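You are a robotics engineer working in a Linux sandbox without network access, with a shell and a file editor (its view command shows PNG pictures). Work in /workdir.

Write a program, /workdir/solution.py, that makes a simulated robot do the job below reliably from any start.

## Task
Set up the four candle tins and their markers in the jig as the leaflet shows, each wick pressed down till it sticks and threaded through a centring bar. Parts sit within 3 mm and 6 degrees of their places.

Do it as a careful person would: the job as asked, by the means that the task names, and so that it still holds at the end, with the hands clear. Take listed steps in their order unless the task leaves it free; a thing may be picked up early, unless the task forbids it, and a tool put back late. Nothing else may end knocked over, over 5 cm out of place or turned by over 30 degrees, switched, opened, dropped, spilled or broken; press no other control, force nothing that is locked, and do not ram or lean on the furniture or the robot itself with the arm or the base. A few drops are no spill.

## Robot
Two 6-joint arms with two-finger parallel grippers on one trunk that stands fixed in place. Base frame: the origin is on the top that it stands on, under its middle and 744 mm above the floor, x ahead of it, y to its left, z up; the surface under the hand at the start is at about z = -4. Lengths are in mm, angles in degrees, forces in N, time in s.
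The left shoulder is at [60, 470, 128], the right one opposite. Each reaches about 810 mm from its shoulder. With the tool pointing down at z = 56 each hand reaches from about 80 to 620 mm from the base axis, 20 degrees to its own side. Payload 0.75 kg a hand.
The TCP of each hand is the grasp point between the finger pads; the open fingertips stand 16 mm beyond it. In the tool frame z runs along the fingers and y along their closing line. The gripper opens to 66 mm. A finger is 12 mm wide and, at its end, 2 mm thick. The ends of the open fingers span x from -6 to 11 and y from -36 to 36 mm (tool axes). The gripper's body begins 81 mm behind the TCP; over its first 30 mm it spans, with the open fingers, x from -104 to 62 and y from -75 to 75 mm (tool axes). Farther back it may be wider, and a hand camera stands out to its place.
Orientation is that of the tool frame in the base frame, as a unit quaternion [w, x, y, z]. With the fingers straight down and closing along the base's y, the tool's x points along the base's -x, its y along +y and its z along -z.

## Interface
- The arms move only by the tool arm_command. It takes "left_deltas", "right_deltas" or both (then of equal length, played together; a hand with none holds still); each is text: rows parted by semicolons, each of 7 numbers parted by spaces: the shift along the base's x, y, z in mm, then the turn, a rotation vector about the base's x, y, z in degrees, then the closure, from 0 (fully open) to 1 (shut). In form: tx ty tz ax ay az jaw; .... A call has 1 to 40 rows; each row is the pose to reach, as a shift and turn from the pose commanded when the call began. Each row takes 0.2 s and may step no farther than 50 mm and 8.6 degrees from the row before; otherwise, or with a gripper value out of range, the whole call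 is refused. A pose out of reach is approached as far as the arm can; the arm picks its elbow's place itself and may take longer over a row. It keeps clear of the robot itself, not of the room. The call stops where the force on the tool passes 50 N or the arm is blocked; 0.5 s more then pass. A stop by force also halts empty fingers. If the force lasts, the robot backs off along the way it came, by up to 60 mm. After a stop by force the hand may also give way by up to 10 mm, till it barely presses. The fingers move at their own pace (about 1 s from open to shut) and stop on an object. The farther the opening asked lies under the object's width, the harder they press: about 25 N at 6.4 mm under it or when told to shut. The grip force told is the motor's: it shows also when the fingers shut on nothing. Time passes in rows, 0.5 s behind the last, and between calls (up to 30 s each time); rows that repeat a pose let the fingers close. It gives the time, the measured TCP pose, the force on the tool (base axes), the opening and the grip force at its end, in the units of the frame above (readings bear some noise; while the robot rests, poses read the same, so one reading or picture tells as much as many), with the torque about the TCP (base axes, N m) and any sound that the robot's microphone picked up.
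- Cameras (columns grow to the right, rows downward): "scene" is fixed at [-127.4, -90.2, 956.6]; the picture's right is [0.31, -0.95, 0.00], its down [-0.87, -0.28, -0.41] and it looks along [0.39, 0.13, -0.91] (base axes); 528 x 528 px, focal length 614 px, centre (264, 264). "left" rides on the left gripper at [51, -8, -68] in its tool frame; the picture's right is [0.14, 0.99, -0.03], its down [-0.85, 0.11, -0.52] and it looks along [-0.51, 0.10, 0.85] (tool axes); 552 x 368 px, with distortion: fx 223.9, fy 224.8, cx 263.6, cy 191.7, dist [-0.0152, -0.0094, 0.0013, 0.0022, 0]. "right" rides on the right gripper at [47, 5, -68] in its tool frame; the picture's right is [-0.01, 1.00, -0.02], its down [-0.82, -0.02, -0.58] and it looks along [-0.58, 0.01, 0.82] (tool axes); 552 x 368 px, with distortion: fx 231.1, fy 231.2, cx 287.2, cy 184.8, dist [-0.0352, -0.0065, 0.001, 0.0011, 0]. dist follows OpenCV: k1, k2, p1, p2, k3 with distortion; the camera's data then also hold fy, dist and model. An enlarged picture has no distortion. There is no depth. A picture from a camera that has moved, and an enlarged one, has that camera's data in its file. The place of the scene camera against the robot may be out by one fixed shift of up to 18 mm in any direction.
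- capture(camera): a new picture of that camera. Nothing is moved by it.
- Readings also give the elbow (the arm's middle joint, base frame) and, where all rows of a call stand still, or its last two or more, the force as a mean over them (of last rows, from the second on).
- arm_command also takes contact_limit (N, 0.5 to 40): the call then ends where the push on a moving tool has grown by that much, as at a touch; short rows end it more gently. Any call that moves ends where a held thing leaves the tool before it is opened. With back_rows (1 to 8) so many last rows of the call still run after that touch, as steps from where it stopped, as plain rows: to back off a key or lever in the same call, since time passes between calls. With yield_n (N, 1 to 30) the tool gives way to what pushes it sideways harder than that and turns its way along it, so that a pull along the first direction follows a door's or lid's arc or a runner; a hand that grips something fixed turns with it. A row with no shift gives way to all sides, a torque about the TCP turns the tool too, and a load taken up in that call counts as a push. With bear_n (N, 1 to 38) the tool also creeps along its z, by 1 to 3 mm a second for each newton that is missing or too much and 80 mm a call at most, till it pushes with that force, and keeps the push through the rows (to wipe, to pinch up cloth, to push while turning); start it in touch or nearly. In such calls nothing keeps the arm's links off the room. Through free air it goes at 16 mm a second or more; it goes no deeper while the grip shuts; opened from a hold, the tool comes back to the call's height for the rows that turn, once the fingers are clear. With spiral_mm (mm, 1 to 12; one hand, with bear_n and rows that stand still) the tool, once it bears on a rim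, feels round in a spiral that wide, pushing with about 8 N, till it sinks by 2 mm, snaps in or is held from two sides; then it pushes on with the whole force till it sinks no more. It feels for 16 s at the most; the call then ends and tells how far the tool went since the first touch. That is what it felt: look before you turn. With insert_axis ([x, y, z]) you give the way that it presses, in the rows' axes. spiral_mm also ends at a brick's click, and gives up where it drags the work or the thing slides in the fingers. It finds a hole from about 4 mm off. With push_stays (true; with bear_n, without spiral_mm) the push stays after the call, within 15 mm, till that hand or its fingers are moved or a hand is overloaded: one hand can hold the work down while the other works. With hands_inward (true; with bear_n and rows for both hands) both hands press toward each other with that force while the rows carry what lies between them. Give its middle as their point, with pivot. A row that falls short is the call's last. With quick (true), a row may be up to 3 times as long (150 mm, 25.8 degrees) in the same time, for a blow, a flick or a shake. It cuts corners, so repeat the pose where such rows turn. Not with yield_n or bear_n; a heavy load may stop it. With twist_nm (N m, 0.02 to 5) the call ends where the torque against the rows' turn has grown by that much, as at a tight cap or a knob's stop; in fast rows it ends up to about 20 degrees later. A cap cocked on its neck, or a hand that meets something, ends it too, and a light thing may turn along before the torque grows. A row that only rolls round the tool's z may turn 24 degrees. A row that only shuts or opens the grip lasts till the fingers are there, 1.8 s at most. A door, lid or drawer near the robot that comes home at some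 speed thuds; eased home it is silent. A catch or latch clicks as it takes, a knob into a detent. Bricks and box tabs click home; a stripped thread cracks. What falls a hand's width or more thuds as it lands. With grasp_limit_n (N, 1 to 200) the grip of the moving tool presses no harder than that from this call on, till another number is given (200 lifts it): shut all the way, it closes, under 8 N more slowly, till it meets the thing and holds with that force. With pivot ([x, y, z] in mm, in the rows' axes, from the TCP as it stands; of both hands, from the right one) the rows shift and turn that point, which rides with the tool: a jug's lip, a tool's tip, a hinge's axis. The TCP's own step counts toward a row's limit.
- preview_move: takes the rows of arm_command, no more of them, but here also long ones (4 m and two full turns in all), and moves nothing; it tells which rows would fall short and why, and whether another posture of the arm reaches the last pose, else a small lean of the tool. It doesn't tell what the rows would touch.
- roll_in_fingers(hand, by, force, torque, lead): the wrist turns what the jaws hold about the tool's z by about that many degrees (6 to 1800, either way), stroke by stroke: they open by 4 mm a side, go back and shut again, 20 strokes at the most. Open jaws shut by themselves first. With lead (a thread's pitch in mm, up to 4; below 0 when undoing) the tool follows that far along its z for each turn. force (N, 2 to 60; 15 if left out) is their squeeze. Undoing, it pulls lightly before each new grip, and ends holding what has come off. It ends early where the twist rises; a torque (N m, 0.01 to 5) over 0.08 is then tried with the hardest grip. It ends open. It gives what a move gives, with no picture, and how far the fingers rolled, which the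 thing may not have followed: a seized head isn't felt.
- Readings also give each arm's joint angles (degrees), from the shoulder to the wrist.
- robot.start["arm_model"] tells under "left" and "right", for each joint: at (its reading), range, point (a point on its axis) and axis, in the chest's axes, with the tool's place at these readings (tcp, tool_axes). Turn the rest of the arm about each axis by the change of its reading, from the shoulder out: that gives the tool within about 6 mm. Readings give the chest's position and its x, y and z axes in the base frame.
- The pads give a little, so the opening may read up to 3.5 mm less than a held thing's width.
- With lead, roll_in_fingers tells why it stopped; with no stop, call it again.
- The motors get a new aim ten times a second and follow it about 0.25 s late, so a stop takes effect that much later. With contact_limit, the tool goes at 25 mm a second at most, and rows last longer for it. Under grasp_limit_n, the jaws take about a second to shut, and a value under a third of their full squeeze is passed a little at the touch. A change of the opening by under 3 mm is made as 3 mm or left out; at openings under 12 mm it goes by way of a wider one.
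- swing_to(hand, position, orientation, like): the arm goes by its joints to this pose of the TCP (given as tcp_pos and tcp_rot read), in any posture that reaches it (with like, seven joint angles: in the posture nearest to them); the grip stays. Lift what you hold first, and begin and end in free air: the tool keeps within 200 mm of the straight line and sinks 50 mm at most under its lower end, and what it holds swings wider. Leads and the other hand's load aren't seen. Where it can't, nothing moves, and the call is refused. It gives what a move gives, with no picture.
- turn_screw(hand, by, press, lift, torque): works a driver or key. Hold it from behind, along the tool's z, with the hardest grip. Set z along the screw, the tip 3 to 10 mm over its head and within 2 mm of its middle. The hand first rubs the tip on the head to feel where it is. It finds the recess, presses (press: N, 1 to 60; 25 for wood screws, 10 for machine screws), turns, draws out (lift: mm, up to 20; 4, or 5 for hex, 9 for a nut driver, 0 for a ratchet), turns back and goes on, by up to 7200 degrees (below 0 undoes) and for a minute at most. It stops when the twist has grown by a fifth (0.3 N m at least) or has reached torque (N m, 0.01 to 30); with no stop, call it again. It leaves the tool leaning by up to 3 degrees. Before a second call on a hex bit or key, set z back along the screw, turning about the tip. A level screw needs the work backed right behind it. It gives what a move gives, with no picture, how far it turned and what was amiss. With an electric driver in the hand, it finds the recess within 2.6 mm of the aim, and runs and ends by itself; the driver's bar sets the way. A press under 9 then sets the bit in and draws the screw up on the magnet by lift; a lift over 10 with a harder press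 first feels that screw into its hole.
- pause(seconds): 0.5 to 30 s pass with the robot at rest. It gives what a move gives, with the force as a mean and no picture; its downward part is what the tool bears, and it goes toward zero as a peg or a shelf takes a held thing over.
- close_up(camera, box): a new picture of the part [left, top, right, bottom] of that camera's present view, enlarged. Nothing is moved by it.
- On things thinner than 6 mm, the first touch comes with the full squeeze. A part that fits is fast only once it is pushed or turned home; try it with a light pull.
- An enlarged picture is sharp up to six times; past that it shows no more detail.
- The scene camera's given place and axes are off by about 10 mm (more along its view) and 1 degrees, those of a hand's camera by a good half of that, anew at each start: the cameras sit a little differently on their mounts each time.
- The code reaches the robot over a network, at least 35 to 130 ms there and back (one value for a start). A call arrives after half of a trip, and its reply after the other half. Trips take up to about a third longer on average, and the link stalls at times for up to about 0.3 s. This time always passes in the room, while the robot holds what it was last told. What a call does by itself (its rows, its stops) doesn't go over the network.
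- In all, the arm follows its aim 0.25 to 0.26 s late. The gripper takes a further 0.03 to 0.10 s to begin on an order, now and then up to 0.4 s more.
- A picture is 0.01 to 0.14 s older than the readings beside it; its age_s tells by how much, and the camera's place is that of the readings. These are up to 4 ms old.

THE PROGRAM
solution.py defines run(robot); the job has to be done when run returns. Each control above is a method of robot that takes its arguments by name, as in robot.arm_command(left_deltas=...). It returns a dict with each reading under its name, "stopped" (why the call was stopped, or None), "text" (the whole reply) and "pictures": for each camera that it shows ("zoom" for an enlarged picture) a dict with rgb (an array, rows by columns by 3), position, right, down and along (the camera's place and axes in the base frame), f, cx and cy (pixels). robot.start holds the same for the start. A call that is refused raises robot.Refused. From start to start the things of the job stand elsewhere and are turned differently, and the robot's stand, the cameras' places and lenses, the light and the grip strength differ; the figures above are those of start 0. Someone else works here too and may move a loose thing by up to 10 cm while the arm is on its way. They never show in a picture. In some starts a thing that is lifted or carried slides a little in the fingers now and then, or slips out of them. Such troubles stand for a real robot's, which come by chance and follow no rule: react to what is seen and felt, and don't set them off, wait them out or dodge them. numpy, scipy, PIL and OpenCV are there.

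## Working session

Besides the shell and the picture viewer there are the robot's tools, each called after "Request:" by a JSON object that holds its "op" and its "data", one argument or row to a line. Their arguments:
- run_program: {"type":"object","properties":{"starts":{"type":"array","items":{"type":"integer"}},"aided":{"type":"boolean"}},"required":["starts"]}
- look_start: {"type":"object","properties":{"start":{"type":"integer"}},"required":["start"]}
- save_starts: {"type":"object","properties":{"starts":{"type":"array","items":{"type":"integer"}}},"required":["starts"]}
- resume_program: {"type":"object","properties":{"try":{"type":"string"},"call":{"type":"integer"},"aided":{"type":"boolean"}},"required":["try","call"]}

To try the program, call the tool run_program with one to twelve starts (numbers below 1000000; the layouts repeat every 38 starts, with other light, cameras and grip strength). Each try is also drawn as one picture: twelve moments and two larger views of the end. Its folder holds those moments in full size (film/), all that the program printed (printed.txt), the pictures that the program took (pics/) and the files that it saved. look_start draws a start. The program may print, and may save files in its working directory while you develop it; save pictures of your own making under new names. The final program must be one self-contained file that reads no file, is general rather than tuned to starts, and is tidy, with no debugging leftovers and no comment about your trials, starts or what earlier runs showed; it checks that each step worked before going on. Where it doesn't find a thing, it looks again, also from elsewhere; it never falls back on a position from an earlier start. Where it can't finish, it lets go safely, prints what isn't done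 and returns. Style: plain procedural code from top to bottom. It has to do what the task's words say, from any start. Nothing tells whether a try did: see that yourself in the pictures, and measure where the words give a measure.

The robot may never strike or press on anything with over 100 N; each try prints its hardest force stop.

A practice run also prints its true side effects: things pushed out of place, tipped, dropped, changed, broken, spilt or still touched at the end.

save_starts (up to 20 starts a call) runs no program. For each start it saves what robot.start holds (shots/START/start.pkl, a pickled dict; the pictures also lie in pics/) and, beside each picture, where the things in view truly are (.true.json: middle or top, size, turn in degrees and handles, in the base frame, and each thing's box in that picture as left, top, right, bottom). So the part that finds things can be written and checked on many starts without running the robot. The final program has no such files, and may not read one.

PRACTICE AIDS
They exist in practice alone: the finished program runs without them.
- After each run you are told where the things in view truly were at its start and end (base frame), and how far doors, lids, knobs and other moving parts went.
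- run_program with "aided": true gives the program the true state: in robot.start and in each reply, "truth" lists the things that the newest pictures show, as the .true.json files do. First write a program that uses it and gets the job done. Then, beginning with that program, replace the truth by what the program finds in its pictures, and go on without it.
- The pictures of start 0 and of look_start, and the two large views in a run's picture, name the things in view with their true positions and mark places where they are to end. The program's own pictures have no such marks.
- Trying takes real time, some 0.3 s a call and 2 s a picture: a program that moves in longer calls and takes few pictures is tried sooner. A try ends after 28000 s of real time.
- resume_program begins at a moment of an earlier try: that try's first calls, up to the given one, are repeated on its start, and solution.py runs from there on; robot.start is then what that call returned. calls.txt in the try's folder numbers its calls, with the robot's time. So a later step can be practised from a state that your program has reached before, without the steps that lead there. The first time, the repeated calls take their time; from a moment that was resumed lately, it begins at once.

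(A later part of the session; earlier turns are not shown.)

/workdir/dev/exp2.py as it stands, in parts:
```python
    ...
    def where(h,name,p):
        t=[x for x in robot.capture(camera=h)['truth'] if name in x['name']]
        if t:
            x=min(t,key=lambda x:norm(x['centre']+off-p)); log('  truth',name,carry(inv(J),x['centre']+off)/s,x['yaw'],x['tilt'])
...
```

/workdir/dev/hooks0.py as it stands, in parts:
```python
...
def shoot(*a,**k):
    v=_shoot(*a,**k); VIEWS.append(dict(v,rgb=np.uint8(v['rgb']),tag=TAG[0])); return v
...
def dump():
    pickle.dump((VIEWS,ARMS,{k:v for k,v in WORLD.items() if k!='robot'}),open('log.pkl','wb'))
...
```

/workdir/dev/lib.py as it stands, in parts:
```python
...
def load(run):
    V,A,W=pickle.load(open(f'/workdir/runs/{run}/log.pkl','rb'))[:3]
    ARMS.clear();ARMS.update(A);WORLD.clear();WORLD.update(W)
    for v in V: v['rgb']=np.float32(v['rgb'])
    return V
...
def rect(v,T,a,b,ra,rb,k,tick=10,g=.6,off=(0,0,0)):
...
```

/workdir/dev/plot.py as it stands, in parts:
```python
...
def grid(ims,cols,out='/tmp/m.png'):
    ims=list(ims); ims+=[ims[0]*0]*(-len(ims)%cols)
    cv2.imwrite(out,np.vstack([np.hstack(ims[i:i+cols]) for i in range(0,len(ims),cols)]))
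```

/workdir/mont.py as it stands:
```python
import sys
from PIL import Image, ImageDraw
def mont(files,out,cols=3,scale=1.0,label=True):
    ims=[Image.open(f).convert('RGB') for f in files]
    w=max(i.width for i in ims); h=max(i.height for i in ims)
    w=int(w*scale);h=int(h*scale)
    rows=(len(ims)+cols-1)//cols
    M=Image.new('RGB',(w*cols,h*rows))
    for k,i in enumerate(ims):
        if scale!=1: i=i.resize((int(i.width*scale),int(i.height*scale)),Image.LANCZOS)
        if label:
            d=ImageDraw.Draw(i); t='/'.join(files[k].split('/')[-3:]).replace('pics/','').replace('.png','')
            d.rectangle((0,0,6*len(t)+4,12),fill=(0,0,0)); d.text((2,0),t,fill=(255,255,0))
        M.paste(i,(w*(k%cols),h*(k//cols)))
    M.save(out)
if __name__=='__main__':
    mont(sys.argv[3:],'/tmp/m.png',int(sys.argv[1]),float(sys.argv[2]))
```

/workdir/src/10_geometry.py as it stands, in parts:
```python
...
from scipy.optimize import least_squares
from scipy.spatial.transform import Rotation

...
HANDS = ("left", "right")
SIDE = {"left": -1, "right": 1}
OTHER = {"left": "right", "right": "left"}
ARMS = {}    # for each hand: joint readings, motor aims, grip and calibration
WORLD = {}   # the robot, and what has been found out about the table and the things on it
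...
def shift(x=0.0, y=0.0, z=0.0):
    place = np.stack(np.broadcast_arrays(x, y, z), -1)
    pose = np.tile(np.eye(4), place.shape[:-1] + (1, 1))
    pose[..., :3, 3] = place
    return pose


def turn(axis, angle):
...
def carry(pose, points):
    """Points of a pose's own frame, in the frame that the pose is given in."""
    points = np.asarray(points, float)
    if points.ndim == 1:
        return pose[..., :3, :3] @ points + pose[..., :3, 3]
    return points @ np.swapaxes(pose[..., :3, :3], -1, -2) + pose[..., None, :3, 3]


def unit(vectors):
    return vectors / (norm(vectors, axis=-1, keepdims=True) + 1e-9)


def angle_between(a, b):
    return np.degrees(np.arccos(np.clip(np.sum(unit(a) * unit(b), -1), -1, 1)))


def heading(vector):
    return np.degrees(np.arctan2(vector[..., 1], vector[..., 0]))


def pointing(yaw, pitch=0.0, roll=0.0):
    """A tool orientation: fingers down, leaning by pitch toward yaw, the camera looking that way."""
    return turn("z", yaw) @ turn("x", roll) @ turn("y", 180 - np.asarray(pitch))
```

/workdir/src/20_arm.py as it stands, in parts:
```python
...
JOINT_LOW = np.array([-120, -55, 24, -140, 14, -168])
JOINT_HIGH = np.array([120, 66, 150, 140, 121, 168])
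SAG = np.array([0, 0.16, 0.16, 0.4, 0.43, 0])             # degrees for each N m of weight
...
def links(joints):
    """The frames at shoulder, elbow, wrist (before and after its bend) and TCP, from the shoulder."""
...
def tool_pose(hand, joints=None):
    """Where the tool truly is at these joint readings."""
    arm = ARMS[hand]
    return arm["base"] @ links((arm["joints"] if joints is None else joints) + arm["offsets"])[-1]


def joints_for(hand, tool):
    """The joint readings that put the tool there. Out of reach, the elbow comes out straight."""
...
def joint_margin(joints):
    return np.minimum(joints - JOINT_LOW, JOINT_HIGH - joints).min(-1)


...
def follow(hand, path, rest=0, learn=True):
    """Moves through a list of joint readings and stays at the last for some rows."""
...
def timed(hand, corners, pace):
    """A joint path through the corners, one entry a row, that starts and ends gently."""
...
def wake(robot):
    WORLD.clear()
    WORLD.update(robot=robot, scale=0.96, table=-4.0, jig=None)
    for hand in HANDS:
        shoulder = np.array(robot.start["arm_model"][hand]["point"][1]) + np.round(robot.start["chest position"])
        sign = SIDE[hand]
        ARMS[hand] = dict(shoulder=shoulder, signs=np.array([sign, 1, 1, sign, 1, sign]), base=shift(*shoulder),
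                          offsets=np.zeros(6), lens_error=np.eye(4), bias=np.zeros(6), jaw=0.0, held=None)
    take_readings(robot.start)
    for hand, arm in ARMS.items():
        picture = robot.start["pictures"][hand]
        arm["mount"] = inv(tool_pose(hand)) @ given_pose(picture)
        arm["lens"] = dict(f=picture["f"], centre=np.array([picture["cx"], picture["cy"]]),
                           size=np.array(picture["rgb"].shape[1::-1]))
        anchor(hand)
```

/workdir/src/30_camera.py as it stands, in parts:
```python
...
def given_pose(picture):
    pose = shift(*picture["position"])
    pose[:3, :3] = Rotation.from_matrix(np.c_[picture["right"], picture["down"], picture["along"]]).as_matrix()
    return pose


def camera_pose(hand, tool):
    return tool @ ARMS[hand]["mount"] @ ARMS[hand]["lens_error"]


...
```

View /tmp/m.png

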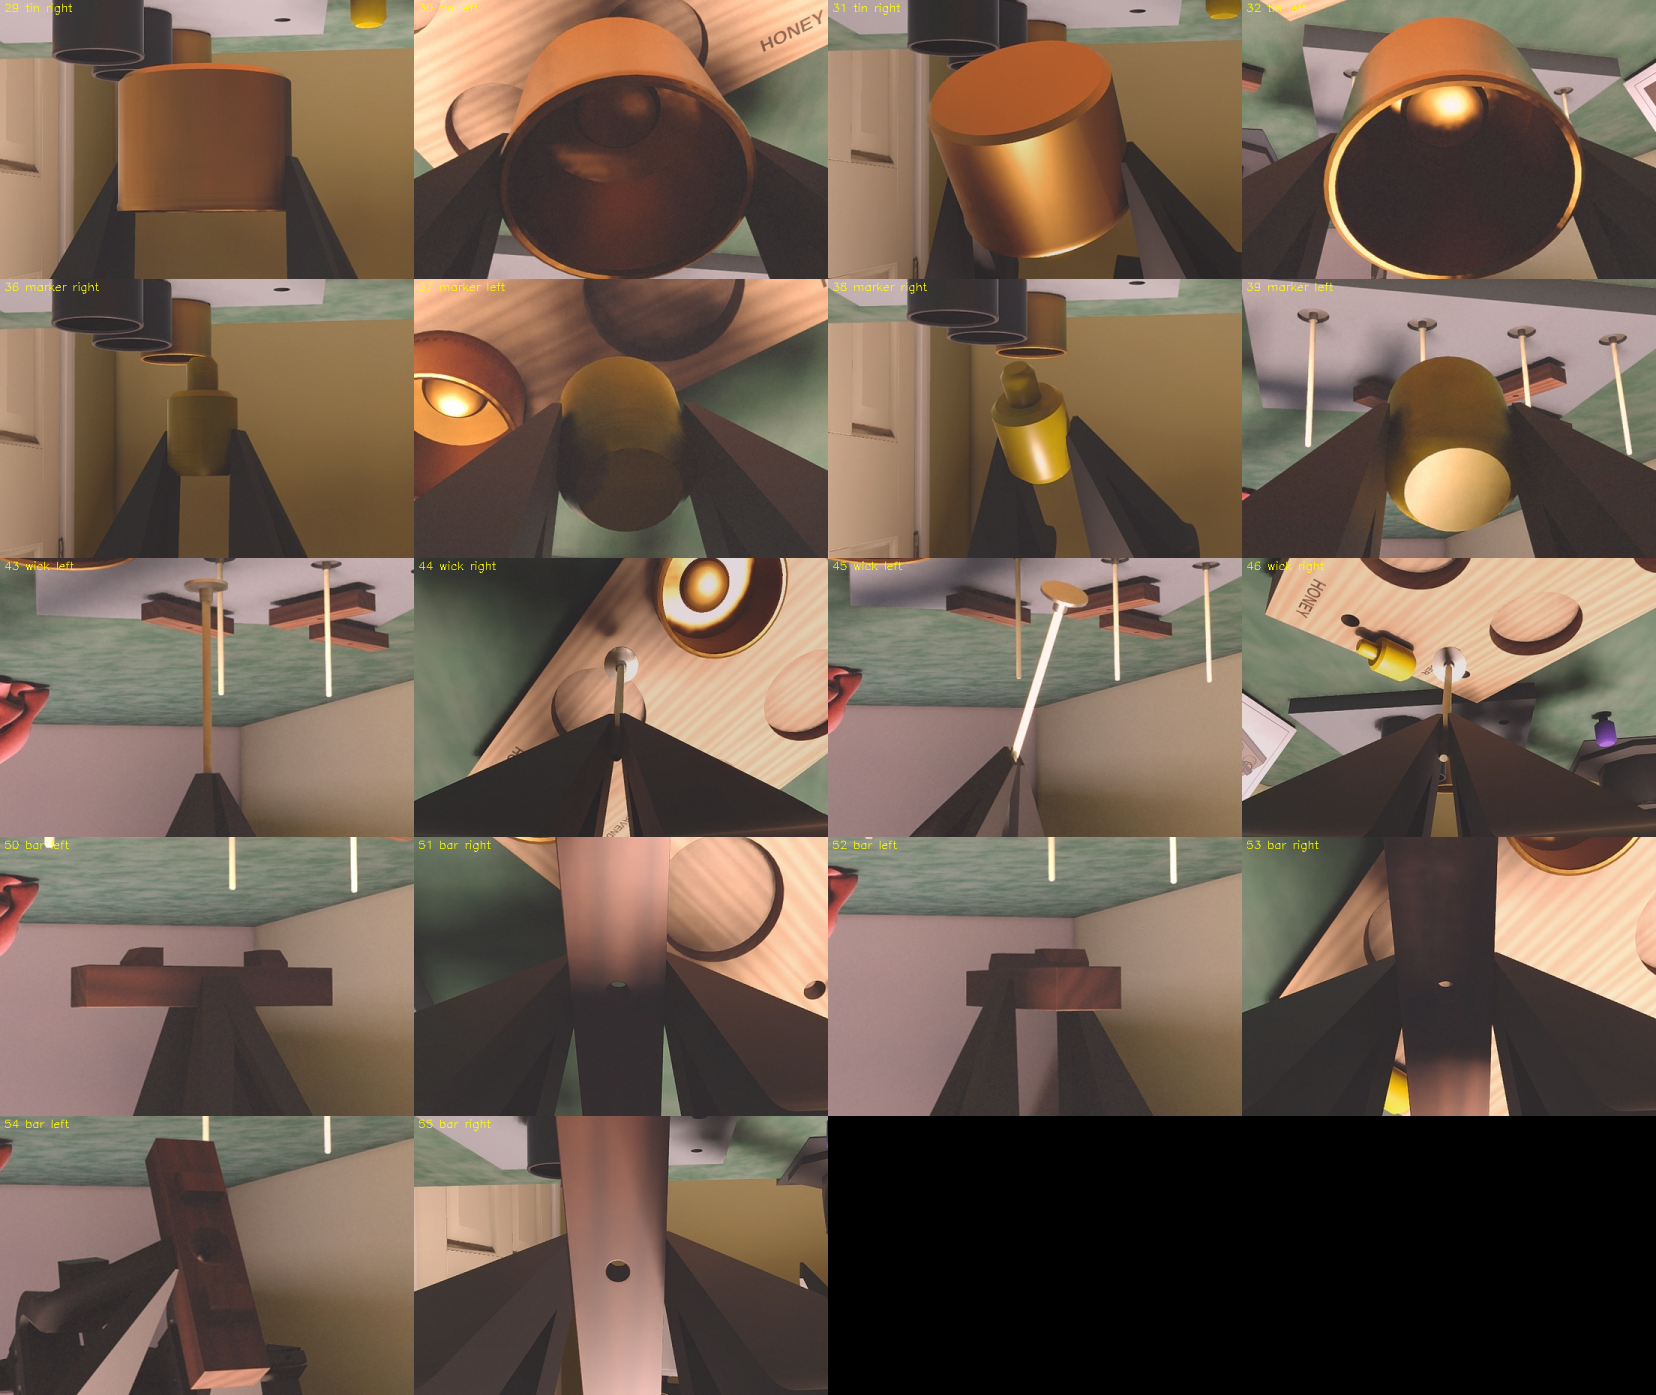

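View /workdir/start0/pics/000_scene.png

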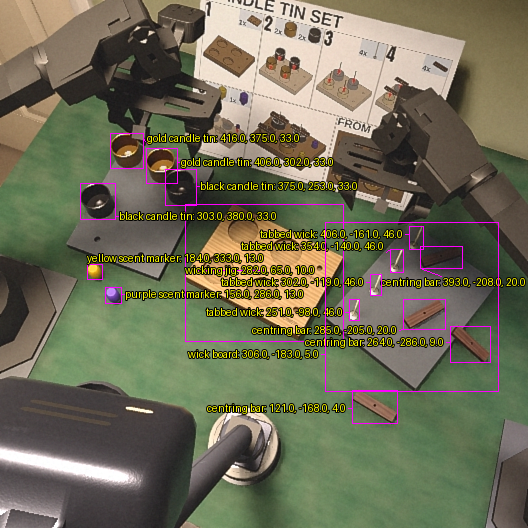

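```bash
cd /workdir && cat > /tmp/a.py <<'E'
exec(open('dev/lib.py').read())
V=load('008_start9'); s=WORLD['scale']
def side(i,z0,ra,rb,k,tick=5):
    v=V[i]; T=v['other']@shift(3.5,0,z0)@turn('x',180); eye=carry(inv(T),v['pose'][:3,3]); print(i,eye)
    T=T@turn('z',heading(eye)+90)
    return rect(v,T,[s,0,0],[0,0,s],ra,rb,k,tick)
a=side(29,0,(-35,35),(-50,10),10); b=side(36,2,(-17.5,17.5),(-45,15),10)
b=side(36,2,(-23.33,23.33),(-39,1),15)
c=side(43,2,(-11.66,11.66),(-80,-60),30,2)
d=side(31,0,(-35,35),(-55,5),10)
grid([x[:600,:700] for x in (a,b,c,d)],2)
E
python3 /tmp/a.py
```

```text
29 [-236.67   83.95    1.46]
36 [-238.28   86.35    2.85]
36 [-238.28   86.35    2.85]
43 [-239.5   -96.68   -6.69]
31 [-182.58   89.05 -148.97]
```

View /tmp/m.png

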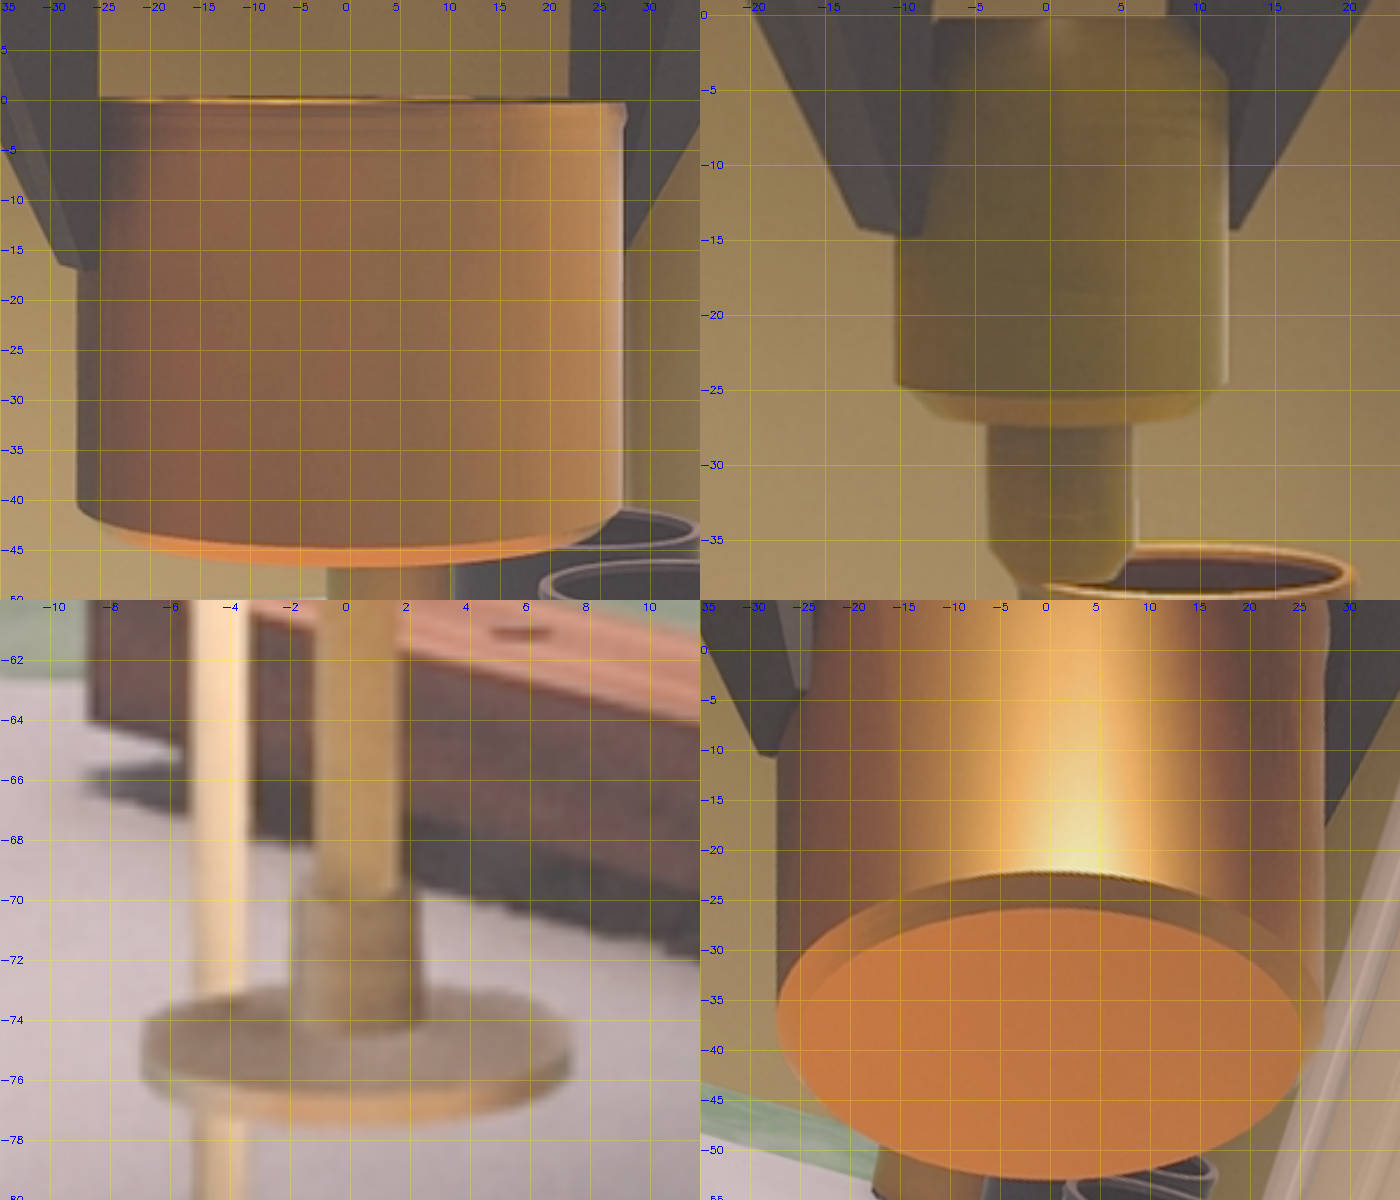

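```bash
cd /workdir
cat > /tmp/a.py <<'E'
import json,glob,numpy as np,pickle
ALL={}
for n in range(26):
    T={}
    for f in glob.glob(f'shots/{n}/pics/*.true.json'):
        d=json.load(open(f)); d=d if isinstance(d,list) else d.get('things',d)
        for x in d: T[(x['name'],tuple(x['centre']))]=x
    ALL[n]=list(T.values())
    L=[x for x in T.values() if 'leaflet' in x['name']]; J=[x for x in T.values() if 'jig' in x['name']]
    print(n,len(T),[(x['centre'],x['size'],x['yaw']) for x in L],[(x['centre'],x['yaw']) for x in J],[(x['centre'][:2],x['size'],x['yaw']) for x in T.values() if 'board' in x['name']])
print(L); print({x['name'] for v in ALL.values() for x in v})
pickle.dump(ALL,open('dev/truth26.pkl','wb'))
E
python3 /tmp/a.py; python3 mont.py 4 .8 shots/{2,5,7,11,13,17,20,23}/pics/000_scene.png
```

```text
0 16 [] [([282.0, 65.0, 10.0], -100.0)] [([306.0, -183.0], [177.0, 233.0, 17.0], -112.0)]
1 16 [] [([275.0, 138.0, 10.0], -4.0)] [([365.0, -129.0], [178.0, 234.0, 17.0], -91.0)]
2 16 [] [([296.0, 35.0, 8.0], -119.0)] [([344.0, 308.0], [183.0, 241.0, 17.0], -95.0)]
3 16 [] [([290.0, 73.0, 5.0], 15.0)] [([281.0, -168.0], [185.0, 243.0, 18.0], -83.0)]
4 16 [([552.0, -23.0, 124.0], [420.0, 193.0, 265.0], -95.0)] [([205.0, 82.0, 6.0], -92.0)] []
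5 16 [] [([363.0, 56.0, 7.0], -90.0)] [([354.0, -214.0], [178.0, 234.0, 17.0], -83.0)]
6 16 [] [([385.0, -7.0, 8.0], -106.0)] [([350.0, -252.0], [184.0, 242.0, 17.0], -102.0)]
7 16 [] [([398.0, 85.0, 8.0], -67.0)] [([377.0, -156.0], [180.0, 237.0, 17.0], -85.0)]
8 16 [] [([218.0, 74.0, 5.0], -170.0)] [([301.0, -194.0], [176.0, 232.0, 17.0], -95.0)]
9 16 [] [([261.0, 37.0, 14.0], 40.0)] [([369.0, 283.0], [187.0, 246.0, 18.0], -93.0)]
10 16 [] [([216.0, 34.0, 8.0], 99.0)] [([293.0, 322.0], [179.0, 236.0, 17.0], -89.0)]
11 16 [] [([364.0, 103.0, 12.0], -175.0)] [([362.0, -215.0], [181.0, 238.0, 17.0], -95.0)]
12 16 [] [([351.0, -26.0, 13.0], -177.0)] [([350.0, 282.0], [187.0, 246.0, 18.0], -95.0)]
13 16 [] [([323.0, 104.0, 13.0], 152.0)] [([365.0, -161.0], [190.0, 250.0, 18.0], -87.0)]
14 16 [] [([354.0, -1.0, 9.0], 97.0)] [([298.0, -240.0], [188.0, 248.0, 18.0], -93.0)]
15 16 [([540.0, 62.0, 123.0], [420.0, 193.0, 265.0], -92.0)] [([249.0, 58.0, 4.0], -92.0)] [([294.0, 304.0], [176.0, 231.0, 17.0], -99.0)]
16 16 [] [([265.0, 33.0, 7.0], -87.0)] [([374.0, 302.0], [190.0, 250.0, 18.0], -88.0)]
17 16 [([562.0, -26.0, 128.0], [420.0, 193.0, 265.0], -98.0)] [([290.0, 8.0, 10.0], 18.0)] []
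18 16 [] [([313.0, 34.0, 10.0], -163.0)] [([382.0, -199.0], [184.0, 242.0, 17.0], -76.0)]
19 16 [] [([206.0, 81.0, 8.0], 73.0)] [([325.0, 309.0], [178.0, 234.0, 17.0], -93.0)]
20 16 [] [([350.0, 132.0, 6.0], 175.0)] [([342.0, -181.0], [181.0, 238.0, 17.0], -99.0)]
21 16 [] [([335.0, 57.0, 12.0], 16.0)] [([379.0, -178.0], [190.0, 249.0, 18.0], -88.0)]
22 16 [([572.0, 32.0, 126.0], [420.0, 193.0, 265.0], -92.0)] [([219.0, 38.0, 7.0], -8.0)] []
23 16 [] [([321.0, -13.0, 11.0], -1.0)] [([343.0, -231.0], [177.0, 233.0, 17.0], -91.0)]
24 16 [] [([344.0, 74.0, 8.0], 156.0)] [([384.0, 310.0], [189.0, 249.0, 18.0], -103.0)]
25 16 [] [([243.0, 25.0, 11.0], -169.0)] [([350.0, -219.0], [185.0, 244.0, 18.0], -90.0)]
[]
{'gold candle tin', 'tin board', 'black candle tin', 'purple scent marker', 'tabbed wick', 'wick board', 'centring bar', 'wicking leaflet', 'wicking jig', 'yellow scent marker'}
```

View /tmp/m.png

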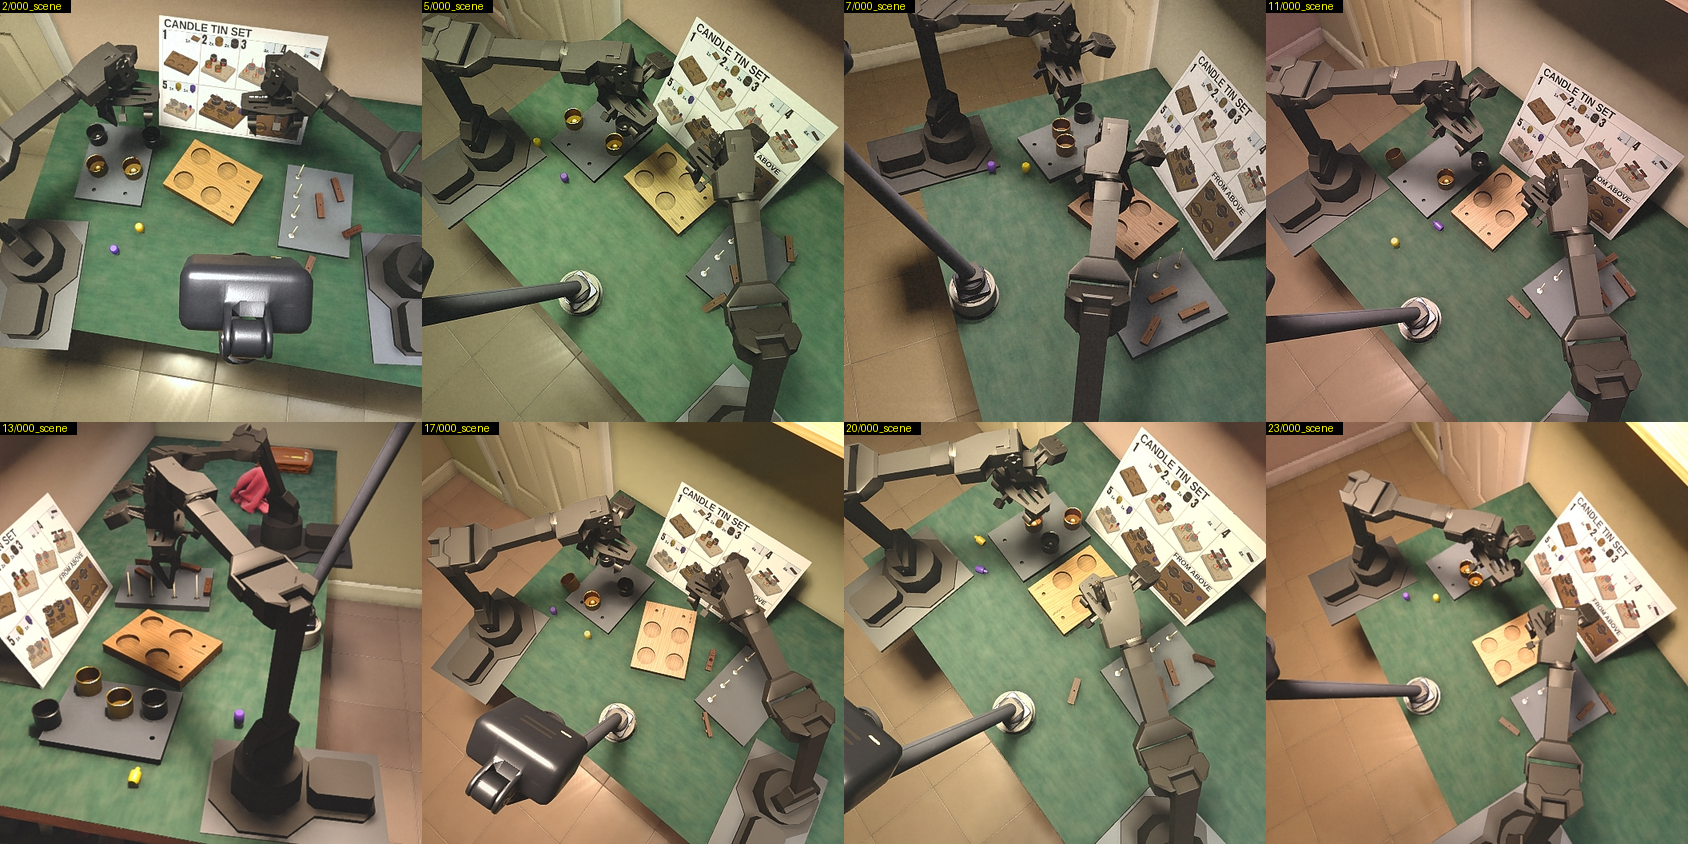

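```bash
cd /workdir && cat > /tmp/a.py <<'E'
exec(open('dev/lib.py').read())
def sv(n):
    S=pickle.load(open(f'shots/{n}/start.pkl','rb')); p=S['pictures']['scene']
    print(n,S['arm_model']['left']['point'][1],S['chest position'],p['position'])
    return dict(rgb=np.float32(p['rgb']),f=p['f'],centre=np.array([p['cx'],p['cy']]),pose=given_pose(p))
ims=[]
for n in (17,5):
    v=sv(n); ims.append(rect(v,shift(z=0),[1,0,0],[0,1,0],(-250,450),(-100,650),1,50))
for n in (7,13):
    v=sv(n); T=shift(60,470,0); T=T@turn('z',heading(carry(inv(T),v['pose'][:3,3]))+90); ims.append(rect(v,T,[1,0,0],[0,0,1],(-350,350),(-150,600),1,50))
grid(ims,2)
print(pickle.load(open(f'shots/5/start.pkl','rb'))['arm_model']['left']['range'])
A=pickle.load(open('dev/truth26.pkl','rb'))
print(sorted((round(norm(np.abs(x['centre'][:2])-[60,470])),n,x['name'][:6],x['centre'][:2]) for n in A for x in A[n])[:12])
E
python3 /tmp/a.py
```

```text
17 [60.0, 470.0, 0.0] [0.1, -0.1, 127.9] [ -77.9 -103.  1061.4]
5 [60.0, 470.0, 0.0] [-0.1, 0.0, 127.9] [  -3.9 -191.5 1019.9]
7 [60.0, 470.0, 0.0] [-0.1, 0.1, 128.0] [ -43.6 -645.4 1088. ]
13 [60.0, 470.0, 0.0] [0.1, -0.2, 128.0] [  80.7 1173.1  910.5]
[[-175.0, 175.0], [-104.0, 70.0], [0.0, 0.0], [2.0, 178.0], [-175.0, 175.0], [-105.0, 126.0], [-175.0, 175.0]]
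[(129, 5, 'yellow', [171.0, 404.0]), (136, 22, 'yellow', [170.0, 390.0]), (140, 1, 'yellow', [151.0, 363.0]), (144, 7, 'purple', [142.0, 352.0]), (150, 25, 'purple', [180.0, 380.0]), (157, 23, 'purple', [106.0, 320.0]), (163, 14, 'purple', [88.0, 309.0]), (165, 19, 'purple', [97.0, 309.0]), (166, 13, 'purple', [123.0, 316.0]), (170, 17, 'purple', [190.0, 360.0]), (171, 25, 'yellow', [168.0, 338.0]), (172, 2, 'centri', [166.0, -334.0])]
```

View /tmp/m.png

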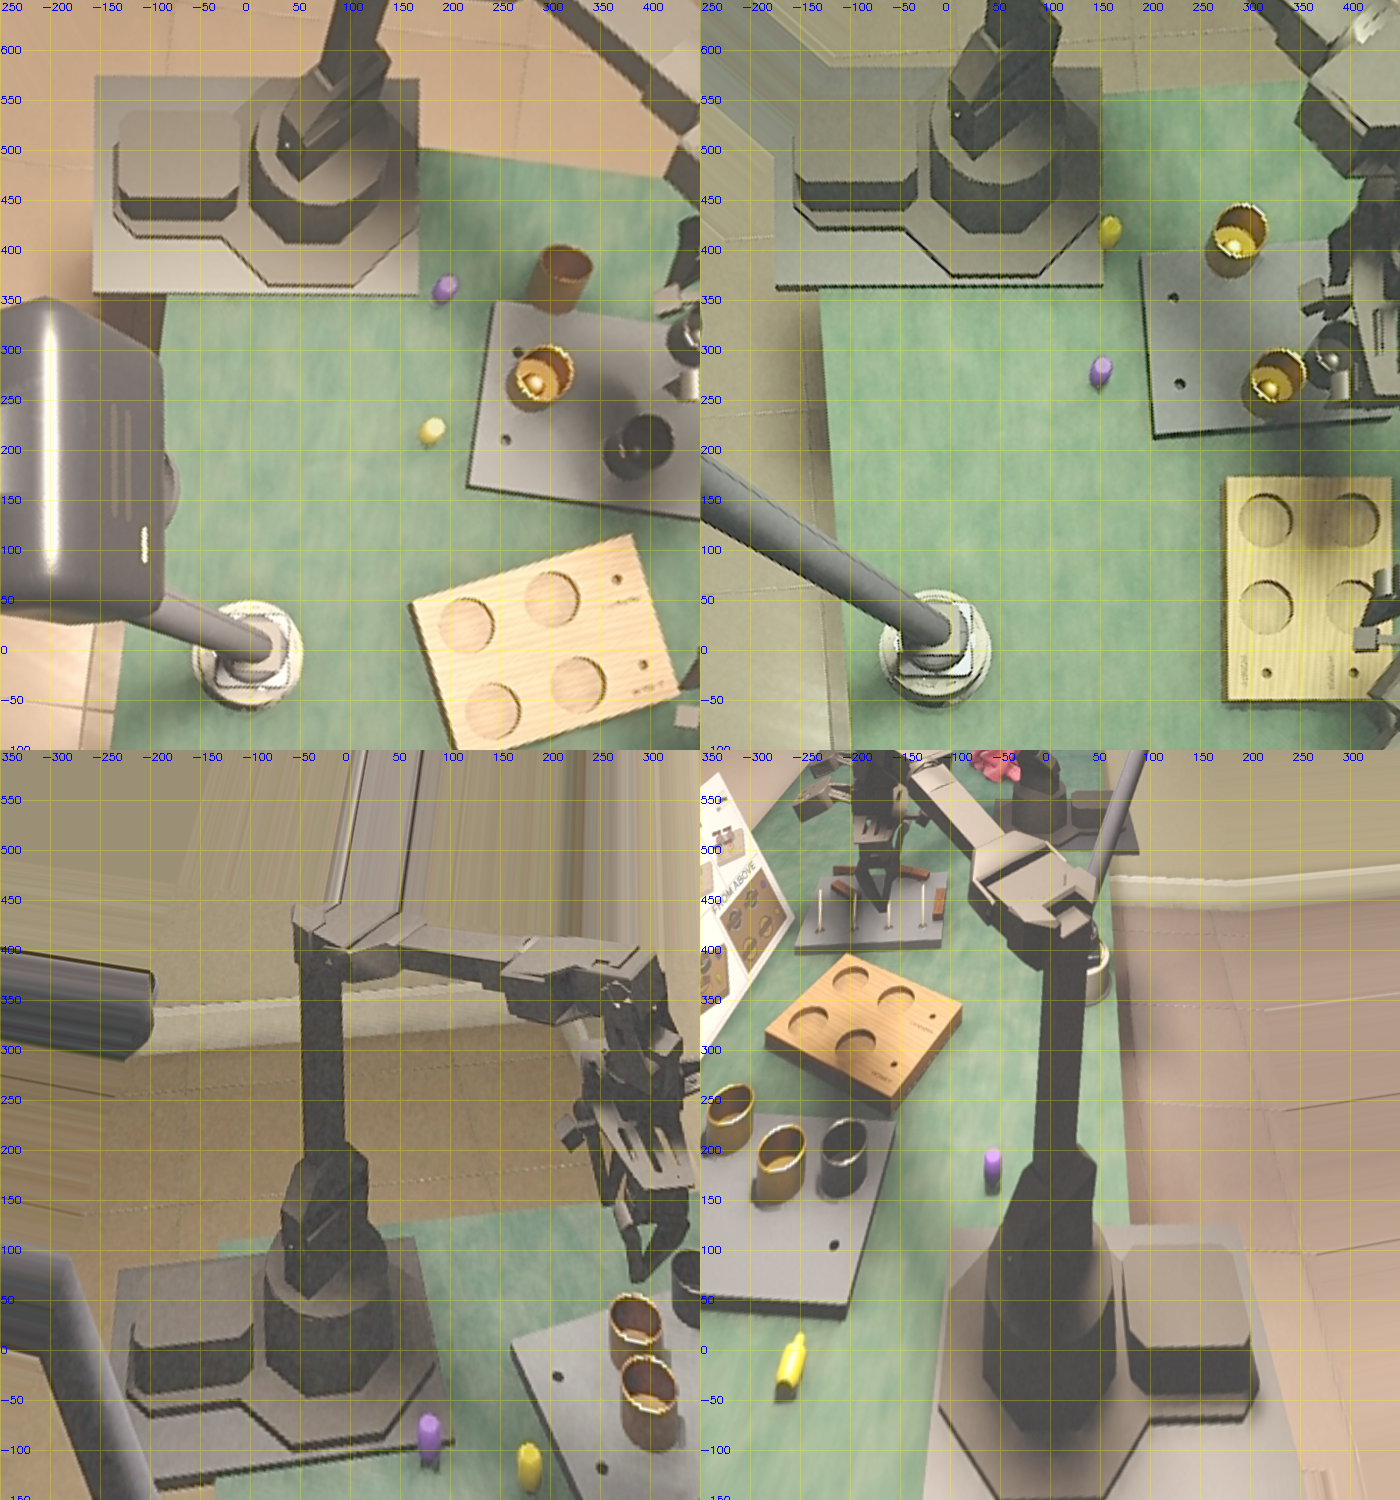

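```bash
cd /workdir && df -h . | tail -1 && ls runs/008_start9/pics | head -12 && cat > src/35_solids.py <<'E'
# ---------------------------------------------------------------- convex solids, for clearance and sight

def solid(*corners):
    """The convex hull of groups of corners, with planes that bound it from many sides."""
    corners = np.concatenate(corners)
    hull = ConvexHull(corners)
    fan = turn("z", np.arange(16) * 22.5)[:, :3, 0]
    normals = np.concatenate([hull.equations[:, :3]] + [np.roll(fan, count, 1) for count in range(3)])
    normals = np.unique(normals.round(3) + 0.0, axis=0)
    middle = (corners.min(0) + corners.max(0)) / 2
    return dict(corners=corners[hull.vertices], normals=normals, reach=(corners @ normals.T).max(0),
                middle=middle, radius=norm(corners - middle, axis=1).max())


def box(xs, ys, zs):
    return np.stack(np.meshgrid(xs, ys, zs), -1).reshape(-1, 3) * 1.0


def lathe(*profile):
    """Corners round the z axis, from pairs of radius and height."""
    return np.concatenate([carry(turn("z", np.arange(16) * 22.5), [radius, 0, z]) for radius, z in profile])


def beyond(body, points):
    """How far the points lie outside each plane of a solid."""
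    return points @ body["normals"].T - body["reach"]


def gaps(movers, obstacles, most=40.0):
    """The least distance between two lists of placed solids, for each pose of the first list."""
    least = np.full(len(movers[0][1]), most)
    middles = np.array([carry(poses, body["middle"]) for body, poses in movers])
    radii = np.array([[body["radius"]] for body, _ in movers])
    for other, place in obstacles:
        near = norm(middles - carry(place, other["middle"]), axis=2) - radii - other["radius"] < least
        near &= least > -5
        near[near] = beyond(other, carry(inv(place), middles[near])).max(1) < (least + radii)[near]
        for (body, poses), chosen in zip(movers, near):
            if chosen.any():
                relative = inv(place) @ poses[chosen]
                gap = np.maximum(beyond(other, carry(relative, body["corners"])).min(1).max(1),
                                 beyond(body, carry(inv(relative), other["corners"])).min(1).max(1))
                least[chosen] = np.minimum(least[chosen], gap)
    return least


def hidden(eyes, points, obstacles):
    """Which of the lines from eyes to points pass through a placed solid."""
    eyes, points = np.broadcast_arrays(eyes, points)
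    rays, result = unit(points - eyes), np.zeros(len(points), bool)
    for body, place in obstacles:
        offset = carry(place, body["middle"]) - eyes
        near = np.sum(offset ** 2, 1) - np.sum(offset * rays, 1) ** 2 < body["radius"] ** 2
        if near.any():
            start, end = beyond(body, carry(inv(place), [eyes[near], points[near]]))
            cut = start / np.where(start == end, 1e-9, start - end)
            result[near] |= np.where(start >= end, cut, 0).max(1) < np.where(start < end, cut, 1).min(1)
    return result


# The finger's y counts from its pad. Then come the fingers' rail, the camera, its bracket and the motor.
FINGER = solid(box((-1.5, 9), (0, 2.2), 16), box((-7.5, 12.5), (1.2, 9.5), 0), box((-22, 20), (4, 25), -33),
               box((-28, 29), (6, 27), -50), box((-21, 21), (7, 27), -81))
PALM = [solid(box((-24, 30), (-75, 75), (-81, -110)), box(-39, (-35, 35), (-81, -110))),
        solid(box((30, 66), (-22, 22), (-66, -102))),
        solid(box((-120, -40), (-28, 28), (-93, -142))),
        solid(box((-42, 30), (-38, 38), (-110, -235)))]
UPPER_ARM_BODY = solid(box((-35, 35), (-50, 50), 0), box((-90, 30), (-50, 50), 330))
FOREARM_BODY = solid(box((-28, 28), (-42, 42), (0, 320)))
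ARM_FOOT = [solid(box((-228, 106), (-111, 111), (-20, 1))), solid(lathe((106, 0), (106, 10))),
            solid(lathe((70, 0), (70, 85), (50, 175))), solid(box((-205, -70), (-60, 60), (0, 55)))]
POLE = [solid(lathe((56, -20), (56, 20), (30, 60))), solid(lathe((26, 0), (26, 900)))]
TABLE = solid(box((-300, 900), (-900, 900), (-100, 0)))


def finger_solids(tools, opening):
    return [(FINGER, tools @ turn("z", angle) @ shift(y=opening / 2)) for angle in (0, 180)]


def arm_solids(hand, joints, opening):
    shoulder, elbow, _, _, tool = (ARMS[hand]["base"] @ frame for frame in links(joints + ARMS[hand]["offsets"]))
    return finger_solids(tool, opening) + [(body, tool) for body in PALM] + [(FOREARM_BODY, elbow), (UPPER_ARM_BODY, shoulder)]


def thing_solids(kind, pose):
    key = "solids", kind, WORLD["scale"]
    if key not in WORLD:
        WORLD[key] = [solid(corners * scale_of(kind)) for corners in CORNERS[kind]]
    return [(body, pose) for body in WORLD[key]]


def surroundings(hand, without=None):
    """The solids that may be in this hand's way."""
    other = ARMS[OTHER[hand]]
    found = [(TABLE, shift(z=WORLD["table"]))] + [(body, shift()) for body in POLE]
    found += [(body, shift(*arm["base"][:2, 3])) for arm in ARMS.values() for body in ARM_FOOT]
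    for thing in WORLD["things"]:
        if thing is not without:
            found += thing_solids(thing["kind"], thing["pose"])
    return found + arm_solids(OTHER[hand], other["joints"], other["width"])


def clearance(hand, joints, opening, held=None, without=None):
    """How far the arm, and what it holds, keep from everything else in each of these postures."""
    movers = arm_solids(hand, joints, opening)
    load = thing_solids(held["kind"], movers[2][1] @ held["hold"]) if held else []
    least = gaps(movers[:-1] + load, surroundings(hand, without))
    for body, frames in movers[-2:]:
        own = [(part, inv(frames) @ poses) for part, poses in movers[2:5] + load]
        least = np.minimum(least, 3 * gaps(own, [(body, shift())], 20.0) - 15)
    return least


E
cat > src/60_travel.py <<'E'
# ---------------------------------------------------------------- getting about, and looking

def route_cost(hand, corners):
    """The length of a joint path, with a surcharge where it passes close to things. Infinite if it's blocked."""
    arm = ARMS[hand]
    if joint_margin(np.array(corners[1:])).min() < -2:
        return np.inf
    path = np.concatenate([np.linspace(a, b, int(norm((b - a) * [3, 3, 3, 1.5, 1.5, 1]) / 6) + 2)
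                           for a, b in zip(corners, corners[1:])])
    free = clearance(hand, path, arm["width"], arm["held"])
    tcps = tool_pose(hand, path)[:, :3, 3]
    needed = np.minimum(*(free[end] - 3 + 0.1 * np.maximum(norm(tcps - tcps[end], axis=1) - 60, 0) for end in (0, -1)))
    if (free < np.minimum(needed, 15)).any():
        return np.inf
    return len(path) + np.sum(np.maximum(32 - free, 0) ** 2) / 25


def travel(hand, tool, pace=38):
    """Takes the tool to a pose by a free way. False if there is none, or if the move was broken off."""
    start, end = ARMS[hand]["joints"], joints_for(hand, tool)
    rises, falls = ([joints_for(hand, shift(z=z) @ pose) for z in (40, 80, 130)] for pose in (tool_pose(hand), tool))
    routes = [[start, end]]
    costs = [route_cost(hand, routes[0])]
    if costs[0] > norm((end - start) * [3, 3, 3, 1.5, 1.5, 1]) / 6 + 6:
        routes += [[start, via, end] for via in rises + falls] + [[start, a, b, end] for a in rises for b in falls]
        costs = [route_cost(hand, route) for route in routes]
    if np.isinf(min(costs)):
        vias = (start + end) / 2 + WORLD["dice"].normal([0, -15, 0, 0, 0, 0], [15, 15, 20, 15, 15, 30], (60, 6))
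        routes = [[start, *rises[count % 4:][:1], via, *falls[count // 4 % 4:][:1], end] for count, via in enumerate(vias)]
        costs = [route_cost(hand, route) for route in routes]
    if np.isinf(min(costs)):
        return False
    route = routes[np.argmin(costs)]
    return follow(hand, [row for leg in zip(route, route[1:]) for row in timed(hand, leg, pace)], rest=1)


def viewpoints(hand, target, nearest, farthest, count):
    """Random postures, well clear of things, in which the hand's camera sees the target past the fingers."""
    arm = ARMS[hand]
    low, high = [-170, -45, -22, -0.35, -0.3, nearest], [170, 25, 22, -0.05, 0.3, farthest]
    yaw, pitch, roll, up, side, distance = WORLD["dice"].uniform(low, high, (12 * count, 6)).T
    ahead = carry(arm["mount"], unit(np.c_[side, up, np.ones(len(up))]) * distance[:, None])
    joints = joints_for(hand, shift(*target) @ pointing(heading(target - arm["shoulder"]) + yaw, pitch, roll) @ shift(*-ahead.T))
    joints = joints[joint_margin(joints) > 3][:count]
    return joints[clearance(hand, joints, 66) > 35]


def look(hand, target, margin, earlier=(), distance=230):
    """One more picture of a place, from a side other than that of the earlier views. None if there's no way."""
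    joints = viewpoints(hand, target, 0.85 * distance, 1.35 * distance, 400)
    eyes = camera_pose(hand, tool_pose(hand, joints))[:, :3, 3]
    slant = angle_between(eyes - target, np.array([0, 0, 1]))
    novelty = np.min([np.full(len(eyes), 48)] + [angle_between(eyes - target, v["pose"][:3, 3] - target) for v in earlier], 0)
    merit = novelty - 0.8 * np.maximum(abs(slant - 33) - 7, 0) - 0.08 * norm(joints - ARMS[hand]["joints"], axis=1)
    merit -= 40 * hidden(eyes, target + 45 * unit(eyes - target), surroundings(hand))
    for index in np.argsort(-merit)[:4]:
        if travel(hand, tool_pose(hand, joints[index])):
            return shoot(hand, target, margin)
    return None


def nearer_hand(point):
    return min(HANDS, key=lambda hand: norm(point - ARMS[hand]["shoulder"]))


def park(hand):
    """Takes the hand aside, to where its camera watches the middle of the table."""
    tool = shift(240, -370 * SIDE[hand], 200) @ pointing(75 * SIDE[hand], 12)
    return norm(joints_for(hand, tool) - ARMS[hand]["joints"]) < 8 or travel(hand, tool)


def look_round(target, margin, count, distance=230):
    """Pictures of a place from several sides, by the nearer hand."""
    hand, views = nearer_hand(target), []
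    park(OTHER[hand])
    for _ in range(count):
        view = look(hand, target, margin, views, distance)
        if view:
            views.append(view)
    return views


E
python3 - <<'E'
import re
p='/workdir/src/10_geometry.py'; s=open(p).read()
s=s.replace("from scipy.spatial.transform","from scipy.spatial import ConvexHull\nfrom scipy.spatial.transform"); open(p,'w').write(s)
p='/workdir/src/20_arm.py'; s=open(p).read()
s=s.replace("[120, 66, 150,","[120, 66, 158,").replace("table=-4.0, jig=None)","table=-4.0, things=[], dice=np.random.default_rng(0))"); open(p,'w').write(s)
E
cat > /tmp/a.py <<'E'
exec(open('dev/lib.py').read())
V=load('008_start9'); s=WORLD['scale']
v=V[50]; T=v['other']@shift(3.5,0,8)@turn('x',180); print(carry(inv(T),v['pose'][:3,3]))
sg=np.sign(carry(inv(T),v['pose'][:3,3])[1])
a=rect(v,T,[s,0,0],[0,0,s],(-40,40),(-22,6),15,5,.45,off=(0,sg*6.5*s,0))
v=V[54]; T=v['other']@shift(3.5,0,8)@turn('x',180); print(carry(inv(T),v['pose'][:3,3]))
v['rgb']=np.clip((v['rgb']-30)*4,0,255)
b=rect(v,T,[s,0,0],[0,s,0],(-40,40),(-14,14),15,5,.8,off=(0,0,-10*s))
c=rect(v,T,[s,0,0],[0,s,0],(-40,40),(-14,14),15,5,.8,off=(0,0,-15.5*s))
v=V[55]; d=rect(v,T,[s,0,0],[0,s,0],(-40,40),(-14,14),15,5,.8)
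grid([x[:420,:1200] for x in (a,b,c,d)],1)
E
python3 /tmp/a.py
```

```text
/dev/vda        252G  2.1G   80G   3% /
000_left.json
000_left.png
000_right.json
000_right.png
000_scene.json
000_scene.png
006_scene.json
006_scene.png
008_zoom.json
008_zoom.png
012_zoom.json
012_zoom.png
[  93.27 -236.85   -0.27]
[-115.77  -94.83 -199.87]
```

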